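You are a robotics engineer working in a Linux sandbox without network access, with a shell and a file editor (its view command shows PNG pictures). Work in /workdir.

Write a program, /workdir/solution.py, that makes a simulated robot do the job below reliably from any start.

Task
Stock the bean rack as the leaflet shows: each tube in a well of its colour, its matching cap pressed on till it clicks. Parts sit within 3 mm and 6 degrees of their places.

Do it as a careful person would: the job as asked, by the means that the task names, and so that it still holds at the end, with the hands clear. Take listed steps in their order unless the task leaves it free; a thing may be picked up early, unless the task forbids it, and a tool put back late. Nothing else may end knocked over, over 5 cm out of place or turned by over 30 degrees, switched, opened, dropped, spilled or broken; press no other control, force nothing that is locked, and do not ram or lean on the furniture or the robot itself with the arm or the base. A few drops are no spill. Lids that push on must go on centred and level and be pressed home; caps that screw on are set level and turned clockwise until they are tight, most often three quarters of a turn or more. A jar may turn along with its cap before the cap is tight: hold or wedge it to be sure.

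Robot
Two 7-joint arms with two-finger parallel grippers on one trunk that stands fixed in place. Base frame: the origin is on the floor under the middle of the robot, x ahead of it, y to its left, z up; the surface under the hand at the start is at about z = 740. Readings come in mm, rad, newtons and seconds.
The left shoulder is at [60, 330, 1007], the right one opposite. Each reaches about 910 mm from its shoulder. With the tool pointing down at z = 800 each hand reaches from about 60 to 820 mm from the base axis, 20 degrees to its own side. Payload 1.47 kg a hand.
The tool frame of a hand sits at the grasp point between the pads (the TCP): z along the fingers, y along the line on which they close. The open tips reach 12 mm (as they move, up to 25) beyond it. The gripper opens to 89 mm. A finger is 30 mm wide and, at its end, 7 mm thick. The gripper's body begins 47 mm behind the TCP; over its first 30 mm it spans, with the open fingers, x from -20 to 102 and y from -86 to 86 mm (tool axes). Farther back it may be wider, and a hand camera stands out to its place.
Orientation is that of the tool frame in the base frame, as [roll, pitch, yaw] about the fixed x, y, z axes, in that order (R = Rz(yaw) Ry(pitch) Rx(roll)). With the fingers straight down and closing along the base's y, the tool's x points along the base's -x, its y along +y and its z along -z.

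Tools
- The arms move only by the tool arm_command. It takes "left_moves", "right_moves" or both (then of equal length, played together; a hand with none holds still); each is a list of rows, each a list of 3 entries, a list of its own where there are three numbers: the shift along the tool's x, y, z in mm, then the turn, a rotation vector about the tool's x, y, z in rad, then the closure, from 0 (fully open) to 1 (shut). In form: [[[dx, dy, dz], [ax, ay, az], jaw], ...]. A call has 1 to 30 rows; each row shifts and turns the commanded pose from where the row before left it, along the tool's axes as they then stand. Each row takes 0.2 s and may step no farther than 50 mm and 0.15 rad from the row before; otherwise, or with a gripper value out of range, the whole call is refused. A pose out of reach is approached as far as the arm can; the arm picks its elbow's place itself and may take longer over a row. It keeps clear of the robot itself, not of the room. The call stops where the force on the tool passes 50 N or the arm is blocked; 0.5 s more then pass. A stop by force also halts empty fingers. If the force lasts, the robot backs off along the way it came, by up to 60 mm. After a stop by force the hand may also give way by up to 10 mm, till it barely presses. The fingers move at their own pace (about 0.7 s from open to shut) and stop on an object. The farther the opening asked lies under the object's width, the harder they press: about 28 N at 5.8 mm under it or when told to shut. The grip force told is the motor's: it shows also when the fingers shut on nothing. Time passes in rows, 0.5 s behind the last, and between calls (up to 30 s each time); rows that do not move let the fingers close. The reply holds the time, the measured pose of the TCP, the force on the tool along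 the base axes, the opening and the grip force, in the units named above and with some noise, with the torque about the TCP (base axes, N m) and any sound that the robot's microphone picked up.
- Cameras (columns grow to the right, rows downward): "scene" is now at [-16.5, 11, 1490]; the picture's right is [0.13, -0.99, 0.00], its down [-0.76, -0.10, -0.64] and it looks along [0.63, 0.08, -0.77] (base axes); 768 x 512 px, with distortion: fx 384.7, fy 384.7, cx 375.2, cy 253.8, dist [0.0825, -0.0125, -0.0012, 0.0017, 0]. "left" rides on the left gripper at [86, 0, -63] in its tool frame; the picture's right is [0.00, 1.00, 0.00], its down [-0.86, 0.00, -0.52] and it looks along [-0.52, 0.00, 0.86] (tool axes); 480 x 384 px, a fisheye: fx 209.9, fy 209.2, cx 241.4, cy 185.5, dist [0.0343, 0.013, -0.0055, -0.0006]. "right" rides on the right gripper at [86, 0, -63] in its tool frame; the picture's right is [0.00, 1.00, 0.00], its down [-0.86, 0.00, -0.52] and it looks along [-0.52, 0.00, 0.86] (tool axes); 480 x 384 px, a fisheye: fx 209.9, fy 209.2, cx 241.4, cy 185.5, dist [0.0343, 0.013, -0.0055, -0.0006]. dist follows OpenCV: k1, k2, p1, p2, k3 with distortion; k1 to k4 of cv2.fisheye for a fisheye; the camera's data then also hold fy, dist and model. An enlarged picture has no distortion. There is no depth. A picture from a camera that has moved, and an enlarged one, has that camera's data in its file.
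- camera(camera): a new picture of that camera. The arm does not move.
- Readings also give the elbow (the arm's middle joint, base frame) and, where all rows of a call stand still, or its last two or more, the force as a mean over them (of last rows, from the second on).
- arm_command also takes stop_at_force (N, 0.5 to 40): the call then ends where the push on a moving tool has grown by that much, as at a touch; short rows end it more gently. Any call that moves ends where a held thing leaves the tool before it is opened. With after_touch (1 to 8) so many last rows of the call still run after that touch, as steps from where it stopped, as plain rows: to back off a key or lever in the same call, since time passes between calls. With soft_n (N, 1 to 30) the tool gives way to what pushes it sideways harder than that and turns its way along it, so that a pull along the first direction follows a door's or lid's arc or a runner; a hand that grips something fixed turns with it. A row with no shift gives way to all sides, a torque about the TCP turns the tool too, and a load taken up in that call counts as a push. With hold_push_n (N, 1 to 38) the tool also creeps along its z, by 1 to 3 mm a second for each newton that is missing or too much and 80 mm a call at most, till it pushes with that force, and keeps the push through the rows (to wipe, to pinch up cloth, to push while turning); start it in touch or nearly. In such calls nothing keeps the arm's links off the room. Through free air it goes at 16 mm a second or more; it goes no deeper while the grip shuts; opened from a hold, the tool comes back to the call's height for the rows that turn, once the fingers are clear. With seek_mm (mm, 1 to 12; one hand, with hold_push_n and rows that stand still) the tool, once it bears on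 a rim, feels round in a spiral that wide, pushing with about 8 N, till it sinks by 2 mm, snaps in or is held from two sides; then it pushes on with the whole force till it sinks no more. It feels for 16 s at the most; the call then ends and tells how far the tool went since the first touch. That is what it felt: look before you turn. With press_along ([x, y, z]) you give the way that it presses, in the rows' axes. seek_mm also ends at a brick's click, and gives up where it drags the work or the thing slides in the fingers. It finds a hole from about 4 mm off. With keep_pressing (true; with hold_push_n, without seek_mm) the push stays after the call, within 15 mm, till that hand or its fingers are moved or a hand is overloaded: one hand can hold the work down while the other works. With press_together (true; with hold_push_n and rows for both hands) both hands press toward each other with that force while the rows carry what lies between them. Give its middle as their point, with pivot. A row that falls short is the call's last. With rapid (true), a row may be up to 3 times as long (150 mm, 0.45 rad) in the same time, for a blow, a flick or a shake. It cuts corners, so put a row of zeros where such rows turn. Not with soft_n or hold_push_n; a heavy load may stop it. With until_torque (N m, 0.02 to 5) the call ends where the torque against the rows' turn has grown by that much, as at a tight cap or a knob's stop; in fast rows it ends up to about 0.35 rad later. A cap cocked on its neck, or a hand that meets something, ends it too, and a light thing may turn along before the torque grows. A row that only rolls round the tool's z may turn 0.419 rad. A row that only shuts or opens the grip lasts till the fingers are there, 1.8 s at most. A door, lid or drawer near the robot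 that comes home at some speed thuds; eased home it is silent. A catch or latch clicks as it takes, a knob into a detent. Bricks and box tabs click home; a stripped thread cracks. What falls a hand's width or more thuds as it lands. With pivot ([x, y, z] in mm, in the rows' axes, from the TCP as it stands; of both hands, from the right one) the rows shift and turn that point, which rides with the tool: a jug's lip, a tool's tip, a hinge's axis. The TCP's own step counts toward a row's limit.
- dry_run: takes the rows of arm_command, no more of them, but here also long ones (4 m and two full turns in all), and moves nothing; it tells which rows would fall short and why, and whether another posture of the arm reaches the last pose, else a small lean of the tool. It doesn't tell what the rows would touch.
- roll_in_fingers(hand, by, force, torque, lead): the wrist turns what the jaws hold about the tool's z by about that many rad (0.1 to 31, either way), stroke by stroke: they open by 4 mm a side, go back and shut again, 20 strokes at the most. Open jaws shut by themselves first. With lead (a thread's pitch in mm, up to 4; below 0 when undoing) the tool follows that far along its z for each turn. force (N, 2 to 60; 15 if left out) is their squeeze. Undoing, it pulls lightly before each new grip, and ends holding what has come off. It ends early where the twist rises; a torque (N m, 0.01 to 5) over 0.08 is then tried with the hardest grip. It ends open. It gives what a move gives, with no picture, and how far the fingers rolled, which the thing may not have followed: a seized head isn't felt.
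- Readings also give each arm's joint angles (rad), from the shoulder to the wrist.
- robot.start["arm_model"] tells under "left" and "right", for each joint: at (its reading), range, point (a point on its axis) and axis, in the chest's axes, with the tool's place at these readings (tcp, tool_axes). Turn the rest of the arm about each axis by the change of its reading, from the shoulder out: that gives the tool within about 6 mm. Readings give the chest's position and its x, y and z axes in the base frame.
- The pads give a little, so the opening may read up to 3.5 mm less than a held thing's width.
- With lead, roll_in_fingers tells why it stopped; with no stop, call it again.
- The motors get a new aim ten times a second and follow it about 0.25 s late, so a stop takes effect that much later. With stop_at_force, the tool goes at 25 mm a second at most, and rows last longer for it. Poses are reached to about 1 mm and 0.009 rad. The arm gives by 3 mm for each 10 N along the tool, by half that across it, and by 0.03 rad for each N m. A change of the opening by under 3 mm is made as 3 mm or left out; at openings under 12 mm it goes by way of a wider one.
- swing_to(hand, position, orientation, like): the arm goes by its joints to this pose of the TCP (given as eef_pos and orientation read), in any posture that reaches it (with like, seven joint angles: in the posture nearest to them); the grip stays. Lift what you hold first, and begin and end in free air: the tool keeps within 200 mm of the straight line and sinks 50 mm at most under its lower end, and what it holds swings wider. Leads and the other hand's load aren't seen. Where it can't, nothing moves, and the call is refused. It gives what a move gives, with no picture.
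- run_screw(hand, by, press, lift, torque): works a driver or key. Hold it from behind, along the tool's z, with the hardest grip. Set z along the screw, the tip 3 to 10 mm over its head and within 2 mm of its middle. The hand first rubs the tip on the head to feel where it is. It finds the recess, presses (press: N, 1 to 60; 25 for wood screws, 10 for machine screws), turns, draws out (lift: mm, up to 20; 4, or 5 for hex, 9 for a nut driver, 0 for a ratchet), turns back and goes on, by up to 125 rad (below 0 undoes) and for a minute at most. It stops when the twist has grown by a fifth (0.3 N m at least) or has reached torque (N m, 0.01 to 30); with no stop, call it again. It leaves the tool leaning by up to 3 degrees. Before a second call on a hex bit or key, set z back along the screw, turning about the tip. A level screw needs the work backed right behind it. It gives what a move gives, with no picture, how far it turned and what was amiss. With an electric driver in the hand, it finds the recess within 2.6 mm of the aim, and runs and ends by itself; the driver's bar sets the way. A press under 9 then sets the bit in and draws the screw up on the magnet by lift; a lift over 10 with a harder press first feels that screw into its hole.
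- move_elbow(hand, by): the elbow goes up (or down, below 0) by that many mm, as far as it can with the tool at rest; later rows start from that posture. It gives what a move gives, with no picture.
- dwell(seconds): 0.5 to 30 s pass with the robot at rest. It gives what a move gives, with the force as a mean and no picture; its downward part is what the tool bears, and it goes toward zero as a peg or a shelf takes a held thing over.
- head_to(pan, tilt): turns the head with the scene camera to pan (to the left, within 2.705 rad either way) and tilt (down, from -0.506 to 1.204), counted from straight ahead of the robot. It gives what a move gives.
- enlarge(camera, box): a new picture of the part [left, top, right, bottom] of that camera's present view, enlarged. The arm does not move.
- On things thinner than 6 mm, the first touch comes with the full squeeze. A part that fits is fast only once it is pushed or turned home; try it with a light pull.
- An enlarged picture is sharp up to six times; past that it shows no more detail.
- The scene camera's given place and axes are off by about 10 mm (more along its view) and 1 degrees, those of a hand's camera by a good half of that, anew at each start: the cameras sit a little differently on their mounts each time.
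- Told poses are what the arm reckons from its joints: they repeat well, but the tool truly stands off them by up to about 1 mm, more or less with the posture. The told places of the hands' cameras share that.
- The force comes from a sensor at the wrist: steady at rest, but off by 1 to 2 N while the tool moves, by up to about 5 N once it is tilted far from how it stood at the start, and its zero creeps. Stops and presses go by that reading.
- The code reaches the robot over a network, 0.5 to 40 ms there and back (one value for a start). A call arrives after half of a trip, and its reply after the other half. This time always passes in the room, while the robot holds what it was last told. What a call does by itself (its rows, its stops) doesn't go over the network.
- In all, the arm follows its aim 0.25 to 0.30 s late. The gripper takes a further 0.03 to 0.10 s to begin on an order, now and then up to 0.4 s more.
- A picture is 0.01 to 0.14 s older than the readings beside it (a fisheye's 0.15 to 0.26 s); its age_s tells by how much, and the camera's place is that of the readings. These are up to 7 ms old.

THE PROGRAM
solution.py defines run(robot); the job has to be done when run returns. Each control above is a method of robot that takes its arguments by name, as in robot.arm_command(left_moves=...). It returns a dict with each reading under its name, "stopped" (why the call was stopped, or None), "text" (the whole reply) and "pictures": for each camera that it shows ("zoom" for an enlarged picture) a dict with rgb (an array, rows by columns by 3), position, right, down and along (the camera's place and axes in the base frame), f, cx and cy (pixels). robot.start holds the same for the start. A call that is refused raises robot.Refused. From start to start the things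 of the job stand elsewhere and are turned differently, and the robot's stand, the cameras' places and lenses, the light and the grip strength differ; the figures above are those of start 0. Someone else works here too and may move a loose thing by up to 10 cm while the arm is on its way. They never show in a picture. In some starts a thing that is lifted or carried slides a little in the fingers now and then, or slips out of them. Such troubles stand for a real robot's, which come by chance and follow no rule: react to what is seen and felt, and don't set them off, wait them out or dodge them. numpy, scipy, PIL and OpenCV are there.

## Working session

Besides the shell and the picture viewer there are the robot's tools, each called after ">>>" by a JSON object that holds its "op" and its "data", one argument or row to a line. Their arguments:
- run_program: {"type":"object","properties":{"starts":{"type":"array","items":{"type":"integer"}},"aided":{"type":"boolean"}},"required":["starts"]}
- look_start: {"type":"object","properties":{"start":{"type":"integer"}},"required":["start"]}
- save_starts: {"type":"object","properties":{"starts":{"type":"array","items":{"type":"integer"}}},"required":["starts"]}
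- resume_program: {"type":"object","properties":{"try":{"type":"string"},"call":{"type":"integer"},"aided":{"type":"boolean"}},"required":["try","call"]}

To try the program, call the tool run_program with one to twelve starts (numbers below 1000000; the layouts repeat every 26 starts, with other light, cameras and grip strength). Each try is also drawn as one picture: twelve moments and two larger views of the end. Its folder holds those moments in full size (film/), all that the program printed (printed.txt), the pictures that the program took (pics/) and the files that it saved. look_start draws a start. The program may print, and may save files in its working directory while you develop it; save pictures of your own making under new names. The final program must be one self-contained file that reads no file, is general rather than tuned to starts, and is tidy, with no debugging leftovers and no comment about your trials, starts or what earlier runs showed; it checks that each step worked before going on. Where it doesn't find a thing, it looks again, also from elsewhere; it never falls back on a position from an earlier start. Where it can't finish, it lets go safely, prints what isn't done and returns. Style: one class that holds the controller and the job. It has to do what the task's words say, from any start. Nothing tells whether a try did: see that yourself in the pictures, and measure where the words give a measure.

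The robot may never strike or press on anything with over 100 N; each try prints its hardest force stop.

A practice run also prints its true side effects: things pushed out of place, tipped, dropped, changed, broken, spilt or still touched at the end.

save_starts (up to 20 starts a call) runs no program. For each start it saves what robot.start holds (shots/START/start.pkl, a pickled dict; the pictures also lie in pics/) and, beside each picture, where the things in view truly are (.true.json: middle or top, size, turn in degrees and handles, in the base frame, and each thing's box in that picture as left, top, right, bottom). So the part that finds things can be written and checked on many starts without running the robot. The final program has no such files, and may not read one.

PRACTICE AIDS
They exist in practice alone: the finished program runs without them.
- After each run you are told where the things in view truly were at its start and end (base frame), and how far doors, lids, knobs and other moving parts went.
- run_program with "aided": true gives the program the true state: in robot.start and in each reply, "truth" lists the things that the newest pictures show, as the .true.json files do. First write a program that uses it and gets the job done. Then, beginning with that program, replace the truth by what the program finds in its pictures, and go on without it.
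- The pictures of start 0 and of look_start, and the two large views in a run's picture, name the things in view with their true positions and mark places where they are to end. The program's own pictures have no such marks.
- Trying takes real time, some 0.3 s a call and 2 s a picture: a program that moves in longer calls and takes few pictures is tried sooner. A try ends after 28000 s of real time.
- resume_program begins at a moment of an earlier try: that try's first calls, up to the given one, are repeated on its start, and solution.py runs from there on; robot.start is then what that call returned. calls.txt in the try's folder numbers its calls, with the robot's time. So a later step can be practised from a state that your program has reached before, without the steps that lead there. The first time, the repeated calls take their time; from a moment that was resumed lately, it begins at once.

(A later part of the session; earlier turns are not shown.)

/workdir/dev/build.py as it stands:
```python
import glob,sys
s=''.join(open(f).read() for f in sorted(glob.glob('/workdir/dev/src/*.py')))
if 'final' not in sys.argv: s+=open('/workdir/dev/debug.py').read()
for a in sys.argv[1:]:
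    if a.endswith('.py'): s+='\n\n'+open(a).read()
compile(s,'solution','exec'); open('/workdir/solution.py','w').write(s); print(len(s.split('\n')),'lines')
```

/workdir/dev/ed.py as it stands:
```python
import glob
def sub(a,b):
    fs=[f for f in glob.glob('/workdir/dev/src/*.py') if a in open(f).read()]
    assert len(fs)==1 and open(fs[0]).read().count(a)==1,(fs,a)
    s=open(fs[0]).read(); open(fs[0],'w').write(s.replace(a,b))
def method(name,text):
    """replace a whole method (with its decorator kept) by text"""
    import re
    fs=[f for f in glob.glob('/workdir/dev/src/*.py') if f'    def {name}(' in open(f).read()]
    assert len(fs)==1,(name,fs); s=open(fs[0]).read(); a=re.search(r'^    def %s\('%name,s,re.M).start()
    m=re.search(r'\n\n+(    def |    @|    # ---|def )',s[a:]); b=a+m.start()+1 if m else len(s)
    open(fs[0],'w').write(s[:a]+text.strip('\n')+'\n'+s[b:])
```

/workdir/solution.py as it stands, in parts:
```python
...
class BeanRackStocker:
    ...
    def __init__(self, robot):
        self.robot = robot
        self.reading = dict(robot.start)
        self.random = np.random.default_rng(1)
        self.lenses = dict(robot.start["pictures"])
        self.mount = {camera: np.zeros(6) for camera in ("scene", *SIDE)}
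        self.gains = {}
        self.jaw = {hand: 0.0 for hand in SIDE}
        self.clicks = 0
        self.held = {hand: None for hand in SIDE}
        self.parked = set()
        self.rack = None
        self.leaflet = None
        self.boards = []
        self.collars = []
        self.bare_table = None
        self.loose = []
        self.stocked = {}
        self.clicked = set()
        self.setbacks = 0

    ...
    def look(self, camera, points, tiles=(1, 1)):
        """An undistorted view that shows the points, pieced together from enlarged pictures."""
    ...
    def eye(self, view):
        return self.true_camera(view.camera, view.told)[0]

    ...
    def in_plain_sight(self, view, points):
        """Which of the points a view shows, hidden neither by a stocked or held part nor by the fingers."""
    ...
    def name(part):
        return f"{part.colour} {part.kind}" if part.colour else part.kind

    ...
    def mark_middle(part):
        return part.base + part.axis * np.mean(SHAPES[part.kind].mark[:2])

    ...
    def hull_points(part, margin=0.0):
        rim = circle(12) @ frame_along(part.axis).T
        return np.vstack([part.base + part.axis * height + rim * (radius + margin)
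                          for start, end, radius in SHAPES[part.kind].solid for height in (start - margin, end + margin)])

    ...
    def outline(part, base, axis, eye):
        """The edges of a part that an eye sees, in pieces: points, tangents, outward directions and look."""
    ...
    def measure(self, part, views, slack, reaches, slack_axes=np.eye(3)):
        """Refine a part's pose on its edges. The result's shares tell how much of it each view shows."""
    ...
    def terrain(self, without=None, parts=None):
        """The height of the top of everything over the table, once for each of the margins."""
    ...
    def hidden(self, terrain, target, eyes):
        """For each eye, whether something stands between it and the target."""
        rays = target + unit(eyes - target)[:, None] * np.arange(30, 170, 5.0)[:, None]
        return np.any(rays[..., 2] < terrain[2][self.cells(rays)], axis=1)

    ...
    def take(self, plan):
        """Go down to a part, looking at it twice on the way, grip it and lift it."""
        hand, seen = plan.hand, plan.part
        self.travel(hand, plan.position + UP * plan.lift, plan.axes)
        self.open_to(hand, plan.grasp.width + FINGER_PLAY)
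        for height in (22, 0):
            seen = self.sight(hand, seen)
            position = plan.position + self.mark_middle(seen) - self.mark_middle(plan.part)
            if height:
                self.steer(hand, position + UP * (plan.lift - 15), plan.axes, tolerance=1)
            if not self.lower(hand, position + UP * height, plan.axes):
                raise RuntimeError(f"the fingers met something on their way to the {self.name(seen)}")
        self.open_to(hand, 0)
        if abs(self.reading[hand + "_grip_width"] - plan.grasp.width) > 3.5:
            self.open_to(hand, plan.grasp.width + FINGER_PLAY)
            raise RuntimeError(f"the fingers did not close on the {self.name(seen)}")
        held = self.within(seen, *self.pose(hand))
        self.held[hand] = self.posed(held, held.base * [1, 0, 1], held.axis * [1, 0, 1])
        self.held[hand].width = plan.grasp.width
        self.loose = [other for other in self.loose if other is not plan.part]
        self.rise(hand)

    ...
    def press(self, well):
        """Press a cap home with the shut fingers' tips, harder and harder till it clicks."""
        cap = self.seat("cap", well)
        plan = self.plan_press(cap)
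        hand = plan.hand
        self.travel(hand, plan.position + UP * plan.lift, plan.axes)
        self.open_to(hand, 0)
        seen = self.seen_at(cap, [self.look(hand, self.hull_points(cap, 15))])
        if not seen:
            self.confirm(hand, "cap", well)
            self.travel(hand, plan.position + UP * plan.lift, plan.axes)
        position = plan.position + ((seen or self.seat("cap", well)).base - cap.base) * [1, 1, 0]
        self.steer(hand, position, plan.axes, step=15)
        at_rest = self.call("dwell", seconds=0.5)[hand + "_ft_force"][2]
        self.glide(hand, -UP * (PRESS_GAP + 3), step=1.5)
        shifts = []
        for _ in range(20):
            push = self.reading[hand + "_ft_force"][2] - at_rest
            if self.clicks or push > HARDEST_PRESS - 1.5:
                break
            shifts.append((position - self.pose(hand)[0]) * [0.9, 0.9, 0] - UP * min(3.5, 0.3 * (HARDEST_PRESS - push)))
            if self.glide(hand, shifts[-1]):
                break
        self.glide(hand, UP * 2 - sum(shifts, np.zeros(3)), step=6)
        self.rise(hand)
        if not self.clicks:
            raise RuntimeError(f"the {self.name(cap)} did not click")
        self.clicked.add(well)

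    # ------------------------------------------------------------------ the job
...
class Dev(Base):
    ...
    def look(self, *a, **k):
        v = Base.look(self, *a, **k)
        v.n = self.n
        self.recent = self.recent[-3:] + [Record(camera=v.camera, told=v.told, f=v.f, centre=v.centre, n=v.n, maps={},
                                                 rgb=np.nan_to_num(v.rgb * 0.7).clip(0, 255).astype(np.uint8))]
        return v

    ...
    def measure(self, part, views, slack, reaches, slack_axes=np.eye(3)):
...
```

View /tmp/m.png

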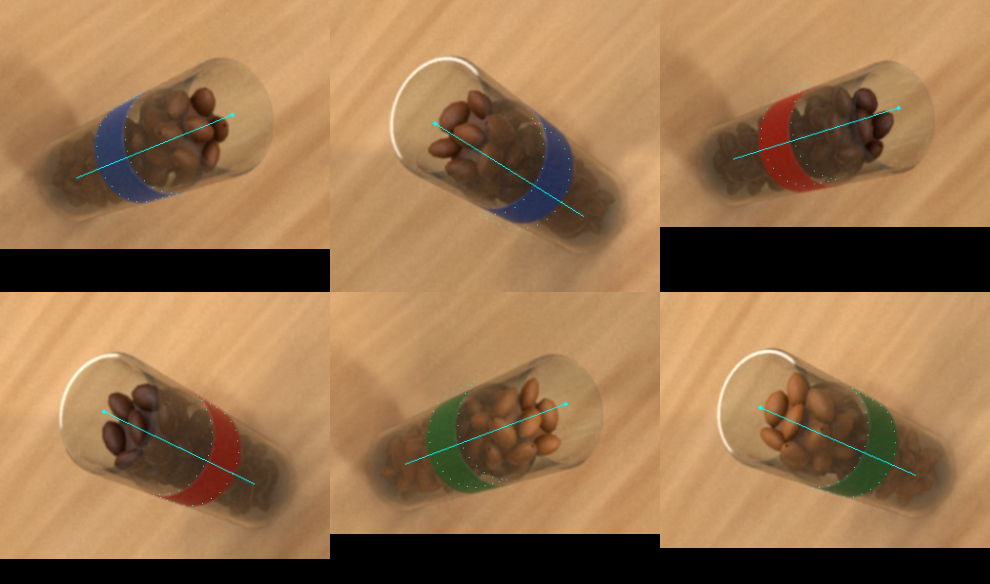

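>>> {"op": "run_program", "data": {
  "starts": [14,19,20,21,22,23]
}}

```text
start 14: the program ran to its end; ended at 1509 s after 1359 calls; force stops 0; side effects: none; picture: runs/016_start14/film.png
truly, at the start (base frame, mm): tube rack middle [640.0, 124.0, 763.0], turned 26.0 degrees; bean tube middle [625.0, 498.0, 799.0], turned 63.0 degrees; bean tube middle [482.0, 398.0, 755.0], turned 92.0 degrees; bean tube middle [599.0, 445.0, 799.0], turned -89.0 degrees; bean tube middle [482.0, 458.0, 755.0], turned -90.0 degrees; bean tube middle [688.0, 450.0, 799.0], turned -126.0 degrees; bean tube middle [678.0, 579.0, 755.0], turned 1.0 degrees; bean tube middle [497.0, 502.0, 755.0], turned 92.0 degrees; dosing funnel middle [492.0, -217.0, 763.0], turned -96.0 degrees; bean mister middle [560.0, 339.0, 796.0], turned -124.0 degrees; tube cap middle [764.0, -187.0, 758.0], turned 64.0 degrees; tube cap middle [659.0, -81.0, 758.0], turned 114.0 degrees; tube cap middle [657.0, -242.0, 758.0], turned -91.0 degrees; tube cap middle [567.0, -285.0, 757.0], turned 167.0 degrees; tube cap middle [592.0, -76.0, 758.0], turned 53.0 degrees; tube cap middle [748.0, -87.0, 758.0], turned 8.0 degrees
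truly, at the end (base frame, mm): tube rack middle [640.0, 124.0, 763.0], turned 26.0 degrees; bean tube middle [555.0, 113.0, 817.0], turned 5.0 degrees; bean tube middle [603.0, 137.0, 817.0], turned 176.0 degrees; bean tube middle [651.0, 161.0, 817.0], turned -116.0 degrees; bean tube middle [652.0, 99.0, 799.0], turned -39.0 degrees; bean tube middle [604.0, 75.0, 799.0], turned 178.0 degrees; bean tube middle [700.0, 185.0, 817.0], turned 136.0 degrees; bean tube middle [701.0, 123.0, 799.0], turned 87.0 degrees; dosing funnel middle [749.0, 147.0, 773.0], turned -32.0 degrees; bean mister middle [556.0, 51.0, 796.0], turned -87.0 degrees; tube cap middle [652.0, 99.0, 844.0], turned 94.0 degrees; tube cap middle [701.0, 123.0, 844.0], turned -157.0 degrees; tube cap middle [604.0, 75.0, 844.0], turned -59.0 degrees; tube cap middle [555.0, 113.0, 862.0], turned -12.0 degrees; tube cap middle [651.0, 161.0, 862.0], turned 148.0 degrees; tube cap middle [700.0, 185.0, 862.0], turned 23.0 degrees

start 19: the program ran to its end; ended at 1479 s after 1360 calls; force stops 0; side effects: none; picture: runs/016_start19/film.png
truly, at the start (base frame, mm): tube rack middle [577.0, 145.0, 763.0], turned -8.0 degrees; bean tube middle [712.0, 413.0, 799.0], turned 1.0 degrees; bean tube middle [778.0, 566.0, 755.0], turned -90.0 degrees; bean tube middle [599.0, 288.0, 755.0], turned 3.0 degrees; bean tube middle [444.0, 526.0, 755.0], turned -90.0 degrees; bean tube middle [660.0, 354.0, 799.0], turned -170.0 degrees; bean tube middle [547.0, 459.0, 799.0], turned 53.0 degrees; bean tube middle [655.0, 433.0, 799.0], turned 83.0 degrees; dosing funnel middle [522.0, -102.0, 773.0], turned -35.0 degrees; bean mister middle [510.0, 371.0, 796.0], turned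 156.0 degrees; tube cap middle [680.0, -110.0, 758.0], turned -90.0 degrees; tube cap middle [581.0, 5.0, 757.0], turned -76.0 degrees; tube cap middle [703.0, -171.0, 758.0], turned -110.0 degrees; tube cap middle [493.0, -190.0, 756.0], turned 131.0 degrees; tube cap middle [696.0, -232.0, 754.0], turned -161.0 degrees; tube cap middle [695.0, -22.0, 758.0], turned 82.0 degrees
truly, at the end (base frame, mm): tube rack middle [577.0, 145.0, 763.0], turned -8.0 degrees; bean tube middle [661.0, 161.0, 817.0], turned -20.0 degrees; bean tube middle [627.0, 110.0, 799.0], turned 41.0 degrees; bean tube middle [520.0, 125.0, 799.0], turned -162.0 degrees; bean tube middle [574.0, 117.0, 799.0], turned -71.0 degrees; bean tube middle [608.0, 168.0, 817.0], turned 173.0 degrees; bean tube middle [501.0, 184.0, 817.0], turned 21.0 degrees; bean tube middle [555.0, 177.0, 817.0], turned 52.0 degrees; dosing funnel middle [680.0, 102.0, 773.0], turned -11.0 degrees; bean mister middle [466.0, 133.0, 796.0], turned 171.0 degrees; tube cap middle [661.0, 161.0, 862.0], turned -92.0 degrees; tube cap middle [627.0, 110.0, 844.0], turned 10.0 degrees; tube cap middle [608.0, 168.0, 862.0], turned -116.0 degrees; tube cap middle [501.0, 184.0, 862.0], turned -163.0 degrees; tube cap middle [520.0, 125.0, 844.0], turned 172.0 degrees; tube cap middle [574.0, 117.0, 844.0], turned 110.0 degrees

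start 20: the program ran to its end; ended at 1514 s after 1338 calls; force stops 0; side effects: none; picture: runs/016_start20/film.png
truly, at the start (base frame, mm): tube rack middle [590.0, -16.0, 763.0], turned -14.0 degrees; bean tube middle [569.0, 316.0, 799.0], turned -116.0 degrees; bean tube middle [844.0, 310.0, 755.0], turned -91.0 degrees; bean tube middle [545.0, 474.0, 755.0], turned -174.0 degrees; bean tube middle [686.0, 210.0, 799.0], turned -62.0 degrees; bean tube middle [753.0, 132.0, 755.0], turned 2.0 degrees; bean tube middle [826.0, 392.0, 755.0], turned 91.0 degrees; bean tube middle [705.0, 342.0, 799.0], turned -79.0 degrees; dosing funnel middle [506.0, -263.0, 763.0], turned -16.0 degrees; bean mister middle [604.0, 200.0, 796.0], turned -168.0 degrees; tube cap middle [730.0, -260.0, 758.0], turned -90.0 degrees; tube cap middle [687.0, -178.0, 758.0], turned -8.0 degrees; tube cap middle [638.0, -363.0, 758.0], turned -56.0 degrees; tube cap middle [541.0, -335.0, 755.0], turned 145.0 degrees; tube cap middle [780.0, -336.0, 755.0], turned -75.0 degrees; tube cap middle [777.0, -199.0, 756.0], turned -51.0 degrees
truly, at the end (base frame, mm): tube rack middle [590.0, -16.0, 763.0], turned -14.0 degrees; bean tube middle [519.0, 31.0, 817.0], turned -148.0 degrees; bean tube middle [636.0, -56.0, 799.0], turned 142.0 degrees; bean tube middle [624.0, 5.0, 817.0], turned 156.0 degrees; bean tube middle [675.0, -9.0, 817.0], turned -79.0 degrees; bean tube middle [531.0, -30.0, 799.0], turned -176.0 degrees; bean tube middle [584.0, -43.0, 799.0], turned -129.0 degrees; bean tube middle [571.0, 18.0, 817.0], turned -109.0 degrees; dosing funnel middle [688.0, -69.0, 773.0], turned -101.0 degrees; bean mister middle [479.0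, -16.0, 796.0], turned -153.0 degrees; tube cap middle [675.0, -9.0, 862.0], turned -45.0 degrees; tube cap middle [636.0, -56.0, 844.0], turned -7.0 degrees; tube cap middle [624.0, 5.0, 862.0], turned -85.0 degrees; tube cap middle [519.0, 31.0, 862.0], turned -167.0 degrees; tube cap middle [531.0, -30.0, 844.0], turned 30.0 degrees; tube cap middle [584.0, -43.0, 844.0], turned 87.0 degrees

start 21: the program ran to its end; ended at 1427 s after 1291 calls; force stops 0; side effects: none; picture: runs/016_start21/film.png
truly, at the start (base frame, mm): tube rack middle [689.0, 88.0, 763.0], turned -5.0 degrees; bean tube middle [612.0, 199.0, 774.0], turned -64.0 degrees; bean tube middle [752.0, 201.0, 755.0], turned 3.0 degrees; bean tube middle [607.0, 392.0, 799.0], turned 89.0 degrees; bean tube middle [775.0, 290.0, 799.0], turned -87.0 degrees; bean tube middle [696.0, 528.0, 755.0], turned -177.0 degrees; bean tube middle [590.0, 529.0, 755.0], turned 4.0 degrees; bean tube middle [770.0, 362.0, 799.0], turned -87.0 degrees; dosing funnel middle [540.0, -191.0, 763.0], turned -172.0 degrees; bean mister middle [603.0, 341.0, 796.0], turned 166.0 degrees; tube cap middle [636.0, -116.0, 758.0], turned -160.0 degrees; tube cap middle [710.0, -138.0, 758.0], turned -90.0 degrees; tube cap middle [737.0, -325.0, 757.0], turned 157.0 degrees; tube cap middle [672.0, -290.0, 758.0], turned -58.0 degrees; tube cap middle [764.0, -202.0, 758.0], turned -102.0 degrees; tube cap middle [801.0, -307.0, 758.0], turned -36.0 degrees
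truly, at the end (base frame, mm): tube rack middle [656.0, 69.0, 763.0], turned -21.0 degrees; bean tube middle [646.0, 44.0, 799.0], turned -165.0 degrees; bean tube middle [697.0, 23.0, 799.0], turned -129.0 degrees; bean tube middle [692.0, 85.0, 817.0], turned 15.0 degrees; bean tube middle [591.0, 124.0, 817.0], turned -102.0 degrees; bean tube middle [596.0, 63.0, 799.0], turned -111.0 degrees; bean tube middle [742.0, 65.0, 817.0], turned 87.0 degrees; bean tube middle [641.0, 105.0, 817.0], turned -101.0 degrees; dosing funnel middle [747.0, 4.0, 773.0], turned 139.0 degrees; bean mister middle [546.0, 82.0, 796.0], turned 168.0 degrees; tube cap middle [591.0, 124.0, 862.0], turned -145.0 degrees; tube cap middle [697.0, 23.0, 844.0], turned -75.0 degrees; tube cap middle [692.0, 85.0, 862.0], turned -82.0 degrees; tube cap middle [742.0, 65.0, 862.0], turned -121.0 degrees; tube cap middle [596.0, 63.0, 844.0], turned 6.0 degrees; tube cap middle [646.0, 44.0, 844.0], turned -84.0 degrees

start 22: the program ran to its end; ended at 1657 s after 1460 calls; force stops 0; side effects: none; picture: runs/016_start22/film.png
truly, at the start (base frame, mm): tube rack middle [632.0, -19.0, 763.0], turned 33.0 degrees; bean tube middle [611.0, 106.0, 755.0], turned -24.0 degrees; bean tube middle [610.0, 290.0, 799.0], turned -25.0 degrees; bean tube middle [600.0, 437.0, 755.0], turned 178.0 degrees; bean tube middle [759.0, 168.0, 799.0], turned -121.0 degrees; bean tube middle [663.0, 445.0, 755.0], turned -1.0 degrees; bean tube middle [481.0, 342.0, 755.0], turned -91.0 degrees; bean tube middle [831.0, 270.0, 755.0], turned -92.0 degrees; dosing funnel middle [575.0, -351.0, 773.0], turned 46.0 degrees; bean mister middle [555.0, 281.0, 796.0], turned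 -122.0 degrees; tube cap middle [746.0, -273.0, 758.0], turned 56.0 degrees; tube cap middle [663.0, -224.0, 758.0], turned 7.0 degrees; tube cap middle [675.0, -371.0, 758.0], turned -80.0 degrees; tube cap middle [567.0, -427.0, 754.0], turned 84.0 degrees; tube cap middle [744.0, -359.0, 758.0], turned -80.0 degrees; tube cap middle [719.0, -217.0, 758.0], turned -80.0 degrees
truly, at the end (base frame, mm): tube rack middle [595.0, -38.0, 763.0], turned 41.0 degrees; bean tube middle [613.0, -59.0, 799.0], turned -59.0 degrees; bean tube middle [556.0, -35.0, 817.0], turned -9.0 degrees; bean tube middle [597.0, 1.0, 817.0], turned -89.0 degrees; bean tube middle [516.0, -70.0, 817.0], turned -152.0 degrees; bean tube middle [572.0, -94.0, 799.0], turned -28.0 degrees; bean tube middle [637.0, 36.0, 817.0], turned -49.0 degrees; bean tube middle [654.0, -23.0, 799.0], turned -91.0 degrees; dosing funnel middle [695.0, 12.0, 773.0], turned 70.0 degrees; bean mister middle [531.0, -130.0, 796.0], turned 136.0 degrees; tube cap middle [613.0, -59.0, 844.0], turned 70.0 degrees; tube cap middle [654.0, -23.0, 844.0], turned 38.0 degrees; tube cap middle [597.0, 1.0, 862.0], turned -36.0 degrees; tube cap middle [516.0, -70.0, 862.0], turned 74.0 degrees; tube cap middle [572.0, -94.0, 844.0], turned -34.0 degrees; tube cap middle [637.0, 36.0, 862.0], turned -6.0 degrees

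start 23: the program ran to its end; ended at 1648 s after 1488 calls; force stops 0; side effects: none; picture: runs/016_start23/film.png
truly, at the start (base frame, mm): tube rack middle [652.0, -61.0, 763.0], turned 23.0 degrees; bean tube middle [487.0, 348.0, 755.0], turned 90.0 degrees; bean tube middle [735.0, 367.0, 799.0], turned 24.0 degrees; bean tube middle [652.0, 442.0, 755.0], turned -178.0 degrees; bean tube middle [606.0, 254.0, 799.0], turned -100.0 degrees; bean tube middle [769.0, 203.0, 799.0], turned 116.0 degrees; bean tube middle [719.0, 84.0, 755.0], turned 3.0 degrees; bean tube middle [730.0, 260.0, 799.0], turned -90.0 degrees; dosing funnel middle [513.0, -362.0, 763.0], turned 166.0 degrees; bean mister middle [504.0, 278.0, 755.0], turned 89.0 degrees; tube cap middle [778.0, -302.0, 756.0], turned -58.0 degrees; tube cap middle [664.0, -204.0, 758.0], turned -103.0 degrees; tube cap middle [660.0, -382.0, 758.0], turned -90.0 degrees; tube cap middle [687.0, -294.0, 758.0], turned 91.0 degrees; tube cap middle [741.0, -364.0, 758.0], turned -62.0 degrees; tube cap middle [777.0, -228.0, 756.0], turned 6.0 degrees
truly, at the end (base frame, mm): tube rack middle [618.0, -79.0, 763.0], turned 6.0 degrees; bean tube middle [695.0, -42.0, 817.0], turned -172.0 degrees; bean tube middle [675.0, -100.0, 799.0], turned -72.0 degrees; bean tube middle [568.0, -112.0, 799.0], turned -13.0 degrees; bean tube middle [535.0, -59.0, 817.0], turned -132.0 degrees; bean tube middle [642.0, -48.0, 817.0], turned 113.0 degrees; bean tube middle [622.0, -106.0, 799.0], turned 108.0 degrees; bean tube middle [588.0, -54.0, 817.0], turned -105.0 degrees; dosing funnel middle [728.0, -94.0, 773.0], turned 136.0 degrees; bean mister middle [514.0, -118.0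, 796.0], turned 43.0 degrees; tube cap middle [622.0, -106.0, 844.0], turned 68.0 degrees; tube cap middle [675.0, -100.0, 844.0], turned -73.0 degrees; tube cap middle [642.0, -48.0, 862.0], turned -76.0 degrees; tube cap middle [535.0, -59.0, 862.0], turned 136.0 degrees; tube cap middle [568.0, -112.0, 844.0], turned -18.0 degrees; tube cap middle [695.0, -42.0, 862.0], turned 112.0 degrees
```

```bash
cd /workdir/runs; rm -rf 016_*/pics; for s in 14 19 20 21 22 23; do echo "== $s"; grep -E 'FAIL|SLID|END|Not done|stocked\.|rack move|Traceback|   !| push |t180' 016_start$s/out.txt | grep -v "heard.*\(click\|snap\)" | cut -c1-200;  f=016_start$s/out.txt; echo "   taps $(grep -c ' tap ' $f) blocked-high $(grep ' tap ' $f | grep True | awk -F'at \\[' '{split($2,a,"]"); n=split(a[1],b," "); if (b[n]>7) c++} END {print c+0}') clicks $(grep -c 'heard' $f)"; done
```

```text
== 14
  99   69.5 rack move [0. 0. 0.] 0.0 at [640.77 123.8  740.  ] 25.6
 778  841.2 push left red tube [533.3 458.7 755.3] t90.0 sh[0.96 0.97] cost 1.0 [556.33 453.58 778.36] [-57.     0.18   0.  ]
 783  861.5     push [498.5 454.3 778.7] [-0.2, 0.5, -0.2] False
 784  862.4     push [505.7 454.4 778.6] [-0.6, 0.4, -0.1] False
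The rack is stocked.
1359 1509.0 END cpu 218 rss 387
   taps 33 blocked-high 1 clicks 7
== 19
  99   66.5 rack move [0. 0. 0.] 0.0 at [577.19 144.38 740.  ] -8.6
The rack is stocked.
1360 1478.6 END cpu 236 rss 386
   taps 35 blocked-high 3 clicks 7
== 20
  99   68.4 rack move [0. 0. 0.] 0.0 at [590.59 -16.12 740.  ] -14.7
The rack is stocked.
1338 1514.4 END cpu 209 rss 398
   taps 32 blocked-high 1 clicks 7
== 21
  99   65.3 rack move [-39.49 -21.57  -0.  ] -18.0 at [689.53  87.13 740.  ] -5.4
 146  143.5 rack move [0. 0. 0.] 0.0 at [656.49  68.7  740.  ] -21.2
The rack is stocked.
1291 1427.3 END cpu 221 rss 411
   taps 35 blocked-high 3 clicks 7
== 22
  99   68.0 rack move [-39.49 -21.57  -0.  ] 9.0 at [632.3  -18.96 740.  ] 32.5
 146  149.5 rack move [0. 0. 0.] 0.0 at [594.33 -37.95 740.  ] 40.9
1135 1311.7 FAIL cap 6 the red cap is no longer where it was
The rack is stocked.
1460 1657.4 END cpu 267 rss 404
   taps 37 blocked-high 5 clicks 7
== 23
  99   69.4 rack move [-39.49 -21.57  -0.  ] -18.0 at [652.79 -61.33 740.  ] 22.6
 146  145.6 rack move [0. 0. 0.] 0.0 at [618.39 -78.72 740.  ] 6.3
 217  251.4 FAIL tube 3 the fingers did not close on the red tube
1443 1607.7     SLID from funnel [729.1 -93.3 881.3] t0.0 to funnel [726.6 -92.8 877.6] t2.9
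The rack is stocked.
1488 1647.8 END cpu 273 rss 400
   taps 33 blocked-high 1 clicks 7
```

View /workdir/runs/016_start21/film.png

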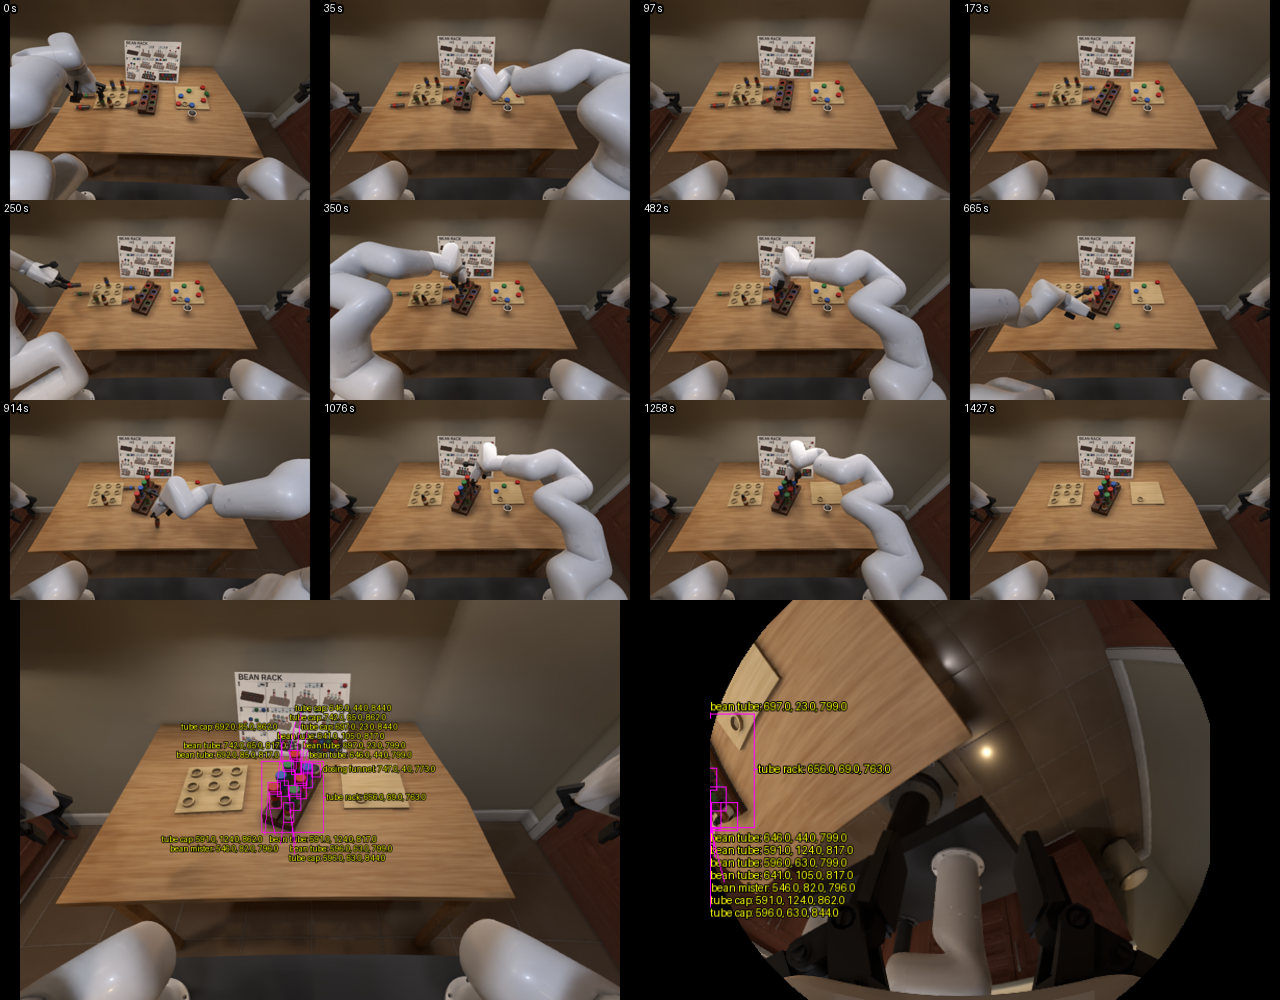

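```bash
cd /workdir/runs && awk '$1>=195 && $1<=290' 016_start23/out.txt | cut -c1-170; echo; awk '$1>=1110 && $1<=1200' 016_start22/out.txt | cut -c1-170; ls 016_start23 | awk '$0>"s0200" && $0<"s0230"'
```

```text
 205  235.6 inspect left red tube [536.6 349.3 755.3] t90.0 sh[0.94 0.96] moved [ 0.5 -0.9 -0. ] 15
 205  235.6 take left cost 0.0 lean -90 tilt 0 grade 4 lift 39 base [28.   0.  11.8] -> [459.  40. 755.] [-1.  0.  0.]
 209  243.3     sight red tube [536.6 348.5 755.3] t90.0 sh[0.94] dtool [-0.06  0.77  0.02] dang 0.2
 214  247.2     sight red tube [536.6 348.5 755.3] t90.0 sh[0.] dtool [0. 0. 0.] dang 0.0
 217  251.4 FAIL tube 3 the fingers did not close on the red tube
 226  256.3     rack scene [ 0.25 -0.6 ] h -0.03 [0.95]
 253  275.9 survey 15 + 1 boards 2 9 cpu 131 rss 400
 253  275.9 ===== tube 3 try 1 cpu 131 rss 400
 266  314.9 inspect left red tube [539.2 411.3 755.3] t90.0 sh[0.97 0.99] moved [ 0.6 -1.5 -0. ] 15
 266  314.9 take left cost 0.4 lean -90 tilt 0 grade 4 lift 39 base [28.   0.  11.8] -> [459.  40. 755.] [-1.  0.  0.]
 270  321.7     sight red tube [539.  410.9 755.3] t90.0 sh[0.91] dtool [-0.16  0.44  0.02] dang 0.1
 274  324.6     sight red tube [538.2 411.  755.3] t90.0 sh[0.84] dtool [-0.88  0.02 -0.02] dang 0.1
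 277  330.3    held [27.86 -0.   11.75] w 29.6
 280  333.3     measure_held red tube [459.5  40.3 889.9] t89.8 sh[0.89] dtool [ 0.62 -0.28 -0.18] dang 0.1
 282  342.0     set_down [431.3  39.4 767.1] [-0.3, -0.2, 0.6] True

1110 1286.8     press [573.5 -93.7 877. ] [-3.0, -3.6, 18.9] False
1111 1287.6     press [573.5 -93.6 876.7] [-2.6, -4.2, 21.8] False
1112 1288.3    ! arm_command None ['heard: snap']
1112 1288.3     press [573.2 -93.8 875.9] [-3.1, -5.1, 26.3] False
1113 1289.7     press [572.6 -94.1 876.5] [-0.4, -0.8, 1.7] False
1114 1290.7 ===== cap 6 try 0 cpu 213 rss 404
1126 1299.4 inspect right red cap [ 746.2 -273.1  750. ] t0.0 sh[0.85 0.89] moved [-0.2  0.1  0. ] 4
1126 1299.4 take right cost 1.8 lean 0 tilt 0 grade 4 lift 39 base [ 0.   0.  26.9] -> [613. -59. 836.] [0. 0. 1.]
1130 1306.4     sight red cap [ 745.4 -273.2  750. ] t0.0 sh[0.69] dtool [-0.83  0.1   0.01] dang 0.0
1135 1311.7     sight red cap [ 745.4 -273.2  750. ] t0.0 sh[0.] dtool [0. 0. 0.] dang 0.0
1135 1311.7 FAIL cap 6 the red cap is no longer where it was
1144 1317.5     rack scene [0.14 0.47] h -0.00 [0.99]
1171 1338.8 survey 4 + 12 boards 2 9 cpu 234 rss 404
1171 1338.8 ===== cap 6 try 1 cpu 234 rss 404
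1183 1364.1 inspect right red cap [ 703.4 -357.5  750. ] t0.0 sh[0.8  0.82] moved [-0.5  0.4  0. ] 4
1183 1364.1 take right cost 1.6 lean 0 tilt 0 grade 4 lift 39 base [ 0.   0.  26.9] -> [613. -59. 836.] [0. 0. 1.]
1187 1371.5     sight red cap [ 702.6 -358.   750. ] t0.0 sh[0.72] dtool [-0.94 -0.15  0.  ] dang 0.0
1191 1374.7     sight red cap [ 703.2 -357.6  750. ] t0.0 sh[0.82] dtool [0.8  0.11 0.03] dang 0.0
1194 1380.2    held [ 0.87  0.   26.83] w 35.5
1197 1382.8     measure_held red cap [612.5 -59.6 894.9] t0.3 sh[0.82] dtool [-0.46  0.32  0.33] dang 0.2
1199 1383.9     rack right [-0.06 -0.05] h -0.09 [0.96]
s0205_inspect.pkl
s0209_sight.pkl
s0214_sight.pkl
s0217_fail.pkl
s0228_overview.pkl
```

```bash
cd /workdir/dev && python3 - <<'EOF'
from ed import *
method('sight','''
    def sight(self, hand, part, terrain):
        """A loose part as the hand's camera sees it from where it is, or as expected if it is hidden there."""
        view = self.look(hand, self.hull_points(part, 15))
        seen = self.measure(part, [view], [1.5, 1.5, 0.3, 0.002, 0.002, 0.01], (4, 3, 2, 1.5))
        edges = np.vstack([piece[0] for piece in self.outline(part, part.base, part.axis, self.eye(view))])
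        missing = seen.shares[0] < 0.25 * self.in_plain_sight(view, edges).mean() - 0.05
        if missing and not self.hidden(terrain, self.mark_middle(part), self.eye(view)[None])[0]:
            raise RuntimeError(f"the {self.name(part)} is no longer where it was")
        return seen if seen.shares[0] > 0.45 else part
''')
sub('''        hand, seen = plan.hand, plan.part
''','''        hand, seen, terrain = plan.hand, plan.part, self.terrain(without=plan.part)
''')
sub('seen = self.sight(hand, seen)','seen = self.sight(hand, seen, terrain)')
sub('''        self.clicked.add(well)
''','''        self.clicks = 0
        self.clicked.add(well)
''')
EOF
python3 build.py final; awk 'length>120' ../solution.py | wc -l; awk 'length>120 {print FILENAME":"FNR": "length": "$0}' src/*.py | cut -c1-190; python3 -m pyflakes ../solution.py 2>&1 | head; grep -h " sight " ../runs/01[56]_*/out.txt | awk -F'sh\\[' '{split($2,a,"]"); if (a[1]<0.45) print}' | cut -c1-120
```

```text
1795 lines
50
src/00_head.py:61: 125:         solid=[(0, 63, 15.2), (63, 80, 10.0), (80, 92, 6.5)], grips=[(20, 57, 15.0), (66, 80, 9.5)], mark=(25.0, 47.0, 15.2),
src/00_head.py:68: 126:         solid=[(0, 24, 15.0), (24, 31, 20.0), (31, 46, 25.0)], grips=[(38, 46, 25.0), (1, 20, 15.0)], mark=(46.0, 46.0, 25.0),
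src/00_head.py:73: 124: TELLING_LOOKS = {**dict.fromkeys(COLOURS, ("tube", "cap")), "label": ("mister",), "amber": ("mister",), "grey": ("funnel",)}
src/10_camera.py:170: 122:         found = (drop[rows, peak] > (0.07 if look in ("shade", "any") else 0.6)) & (peak > 0) & (peak < drop.shape[1] - 1)
src/20_scene.py:27: 127:             values = np.nan_to_num(sample(colourful, self.project(view, origins[:, None] + spots @ turn(np.outer(-yaws, UP)))))
src/20_scene.py:46: 122:         wells = np.einsum("nij,wj->wni", turn(np.outer(yaws, UP)), WELLS[list(RINGED_WELLS)] * [1, 1, 0] + UP * HIGH_TIER)
src/20_scene.py:54: 121:         origin, axes, shares = self.fit([view], self.ring_outline, origin, axes, [9, 9, 0.1, 1e-4, 1e-4, 0.1], (4, 3, 2))
src/20_scene.py:87: 121:         origin, axes, shares = self.fit([view], visible_outline, self.rack.origin, self.rack.axes, slack, (3, 2, 1.2, 1))
src/20_scene.py:98: 126:         origin, axes = self.best_ring_pose(view, self.rack.origin + noise * [18, 18, 0], self.rack_yaw() + noise[:, 2] * 0.04)
src/20_scene.py:120: 129:         guess = np.concatenate([self.rack.origin[:2], [self.rack_yaw()], *(self.mount[camera] / expected for camera in cameras)])
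src/30_parts.py:37: 122:                           for start, end, radius in SHAPES[part.kind].solid for height in (start - margin, end + margin)])
src/30_parts.py:42: 130:         return bases[..., 2] + np.min([axes[..., 2] * height - slant * radius for height, radius in SHAPES[kind].profile], axis=0)
src/30_parts.py:77: 121:                     pieces += [(*rim(far, level, radius, far), part.colour), (*rim(near, level, radius, -near), "shade")]
src/30_parts.py:184: 124:         return self.on_rack([[*(RACK_HALF + 2) * signs, z] for signs in product((-1, 1), repeat=2) for z in (0, HIGH_TIER)])
src/30_parts.py:187: 124:         return bool(np.all(place > WORK_AREA[0] - 5) and np.all(place < WORK_AREA[-1]) and self.leaflet_distance(place) > 5)
src/30_parts.py:206: 124:         return [place for miss, place in sorted(places, key=lambda entry: entry[0]) if miss < 22 and self.over_table(place)]
src/30_parts.py:227: 123:             new_middles, new_axes = middles + jitter(len(axes)) * spread, unit(axes + jitter(len(axes)) * spread * freedom)
src/30_parts.py:251: 127:         if part.kind == "cap" and sum(self.wrong_way_round(part, view) * share for view, share in zip(views, part.shares)) > 0:
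src/30_parts.py:258: 129:         guesses = [self.best_pose(Record(kind=kind, colour=colour), place, views, axis) for kind in kinds for axis in (None, UP)]
src/30_parts.py:267: 130:             fallen = [self.best_pose(best, place, views, axis) for axis in (-UP, *unit(circle(10) + UP * SHAPES["funnel"].slope))]
src/40_plan.py:12: 125:         rows, columns = (np.clip(points[..., i] - MAP_ORIGIN[i] + 0.5, 0, MAP_SHAPE[i] - 1).astype(np.int32) for i in (0, 1))
src/40_plan.py:37: 123:                 slab(self.on_rack(list(product(RACK_HALF[0] * np.array([-1, 1]), (near, RACK_HALF[1]), [0]))), TABLE_Z + z)
src/40_plan.py:72: 125:         return positions[:, None].astype(np.float32) + points.astype(np.float32) @ axes.transpose(0, 2, 1).astype(np.float32)
src/40_plan.py:104: 122:             error = np.hstack([(positions - tcp) / 300, Rotation.from_matrix(axes @ tool.transpose(0, 2, 1)).as_rotvec()])
src/40_plan.py:107: 122:             step = np.linalg.solve(jacobian @ jacobian.transpose(0, 2, 1) + 1e-3 * np.eye(7), jacobian @ error[..., None])
src/40_plan.py:136: 126:                 if contact > 0.45 and self.distance_to(grasp, hand).min() > 0.3 and self.hull_points(grasp)[:, 2].min() > -40:
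src/40_plan.py:139: 121:                     grasp.cost += 0.4 * (part.kind == "tube" and np.hypot(*(self.mark_middle(grasp)[::2] - [0, 5])) < 28)
src/40_plan.py:145: 124:         spins = frame_along(part.axis) @ turn(np.outer(np.radians(range(0, 360, 15 if abs(part.axis[2]) > 0.5 else 5)), UP))
src/40_plan.py:166: 127:                 poses.grades[batch] = passes * sum(np.all(points[..., 2] > heights[cells], axis=1) for heights in terrain[:-1])
src/40_plan.py:177: 125:             reach = self.postures(hand, np.vstack([poses.positions[chosen], lifted]), np.vstack([poses.axes[chosen]] * 2))[1]
src/40_plan.py:186: 121:         distances = np.min([np.linalg.norm(wrists - SHOULDER * [1, side, 1], axis=-1) for side in SIDE.values()], axis=0)
src/40_plan.py:213: 124:                                 axes=take.axes[best], lift=take.lifts[best], grade=take.grades[best], part=part, goal=goal))
src/40_plan.py:225: 121:                 return Record(position=poses.positions[best], axes=poses.axes[best], lift=poses.lifts[best], short=short)
src/40_plan.py:275: 121:             lying += [self.laid(part, spot, unit([*way, SHAPES[part.kind].slope])) for way in ((-1, 0), (0, 1), (0, -1))]
src/40_plan.py:283: 132:         others = [spot for spot in spots if angle_between(spot.axis, part.axis) > 0.2 or np.linalg.norm(spot.base - part.base) > 60]
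src/40_plan.py:298: 121:         leans, yaws = turn(np.vstack([np.zeros(3), circle(8) * 0.35])), np.arctan2(way[1], way[0]) + np.array([0, np.pi])
src/40_plan.py:304: 124:         positions = np.outer(np.min(hull @ way) - PUSH_GAP - fronts, way) + np.outer(asides, across) + np.outer(heights, UP)
src/40_plan.py:305: 137:         return np.vstack([positions + across * aside + UP * higher for aside in (0, -5, 5) for higher in (0, 10)]), np.vstack([axes] * 6)
src/40_plan.py:320: 128:             costs = MARGIN_COSTS[grades] / 4 + angle_between(axes[..., 2], -UP) + self.taking_cost(goal, terrain) + length / 100
src/40_plan.py:324: 121:                 plans.append(Record(hand=hand, cost=costs[best] + reach[best], position=positions[best], axes=axes[best],
src/40_plan.py:340: 125:             seen = [(things - shift[:2] * share) @ (turn(UP * angle * share) @ self.rack.axes)[:2, :2] for share in (0.5, 1)]
src/50_arm.py:30: 121:         return self.command(hand, [[row.tolist(), (spin / count).tolist(), self.jaw[hand]] for row in shifts], **options)
src/60_job.py:45: 121:                 halves[hand].append(self.look_from(hand, middle, offset, 0.7 * self.bearing(hand, middle + offset), 300))
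src/60_job.py:70: 130:             spots = self.at_height(overview, self.blobs(overview, (self.free_cue(overview, look) > 0) & ~explained), TABLE_Z + 20)
src/60_job.py:74: 126:                          if self.over_table(spot) and all(np.linalg.norm(spot - other) > 70 for other in visited)), behind[0])
src/60_job.py:81: 123:         return [self.look_from(hand, target, turn(UP * (yaw + side)) @ [-150, 0, 235], yaw, 125, part) for side in (-1, 1)]
src/60_job.py:255: 123:         view = self.look(hand, np.vstack([self.hull_points(held, 5), self.on_rack(WELLS[well] + circle(12) * 85)]), (2, 2))
src/60_job.py:262: 128:             tube = Record(kind="tube", colour=seat.colour, base=seat.base - UP * (SHAPES["tube"].height - CAP_OVERLAP), axis=UP)
src/60_job.py:311: 128:             view = self.look(hand, np.vstack([self.hull_points(seat, 10), self.on_rack(WELLS[well] + circle(12) * 85)]), (2, 2))
src/60_job.py:360: 125:                 if self.name(part) == self.name(seat) and np.linalg.norm(part.base - seat.base) < 5 and part.axis[2] > 0.995:
python3.13: No module named pyflakes
 647  661.1     sight green tube [607.6 436.4 755.3] t90.0 sh[0.] dtool [-0. -0. -0.] dang 0.0
 216  221.5     sight blue tube [723.2 445.7 750. ] t0.0 sh[0.44] dtool [-0.45  0.08 -0.09] dang 0.0
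 728  765.6     sight red tube [791.1 387.8 755.3] t90.0 sh[0.] dtool [0. 0. 0.] dang 0.0
 739  782.9     sight red tube [715.3 251.3 864.7] t180.0 sh[0.44] dtool [-0.34 -0.81 -0.5 ] dang 0.0
 745  788.6     sight red tube [716.  251.5 864.7] t180.0 sh[0.09] dtool [-0.12 -0.19 -0.18] dang 0.0
 800  856.1     sight red tube [716.3 251.9 864.8] t180.0 sh[0.15] dtool [-0.01 -0.19 -0.01] dang 0.0
 853  925.6     sight red tube [715.4 251.4 864.4] t180.0 sh[0.44] dtool [-0.29 -0.49 -0.43] dang 0.0
 858  930.8     sight red tube [716.1 251.5 864.4] t180.0 sh[0.08] dtool [-0.13  0.14 -0.19] dang 0.0
 913 1001.5     sight red tube [716.4 251.8 864.6] t180.0 sh[0.12] dtool [ 0.01 -0.33  0.02] dang 0.0
 966 1068.2     sight red tube [715.7 251.7 864.4] t180.0 sh[0.3] dtool [-0.06 -0.37 -0.09] dang 0.0
 972 1073.9     sight red tube [715.4 251.3 864.4] t180.0 sh[0.12] dtool [-0.32 -0.55 -0.47] dang 0.0
1135 1311.7     sight red cap [ 745.4 -273.2  750. ] t0.0 sh[0.] dtool [0. 0. 0.] dang 0.0
 214  247.2     sight red tube [536.6 348.5 755.3] t90.0 sh[0.] dtool [0. 0. 0.] dang 0.0
1003 1131.9     sight blue tube [734.4 367.3 750. ] t0.0 sh[0.42] dtool [-0.6   0.23 -0.11] dang 0.0
```

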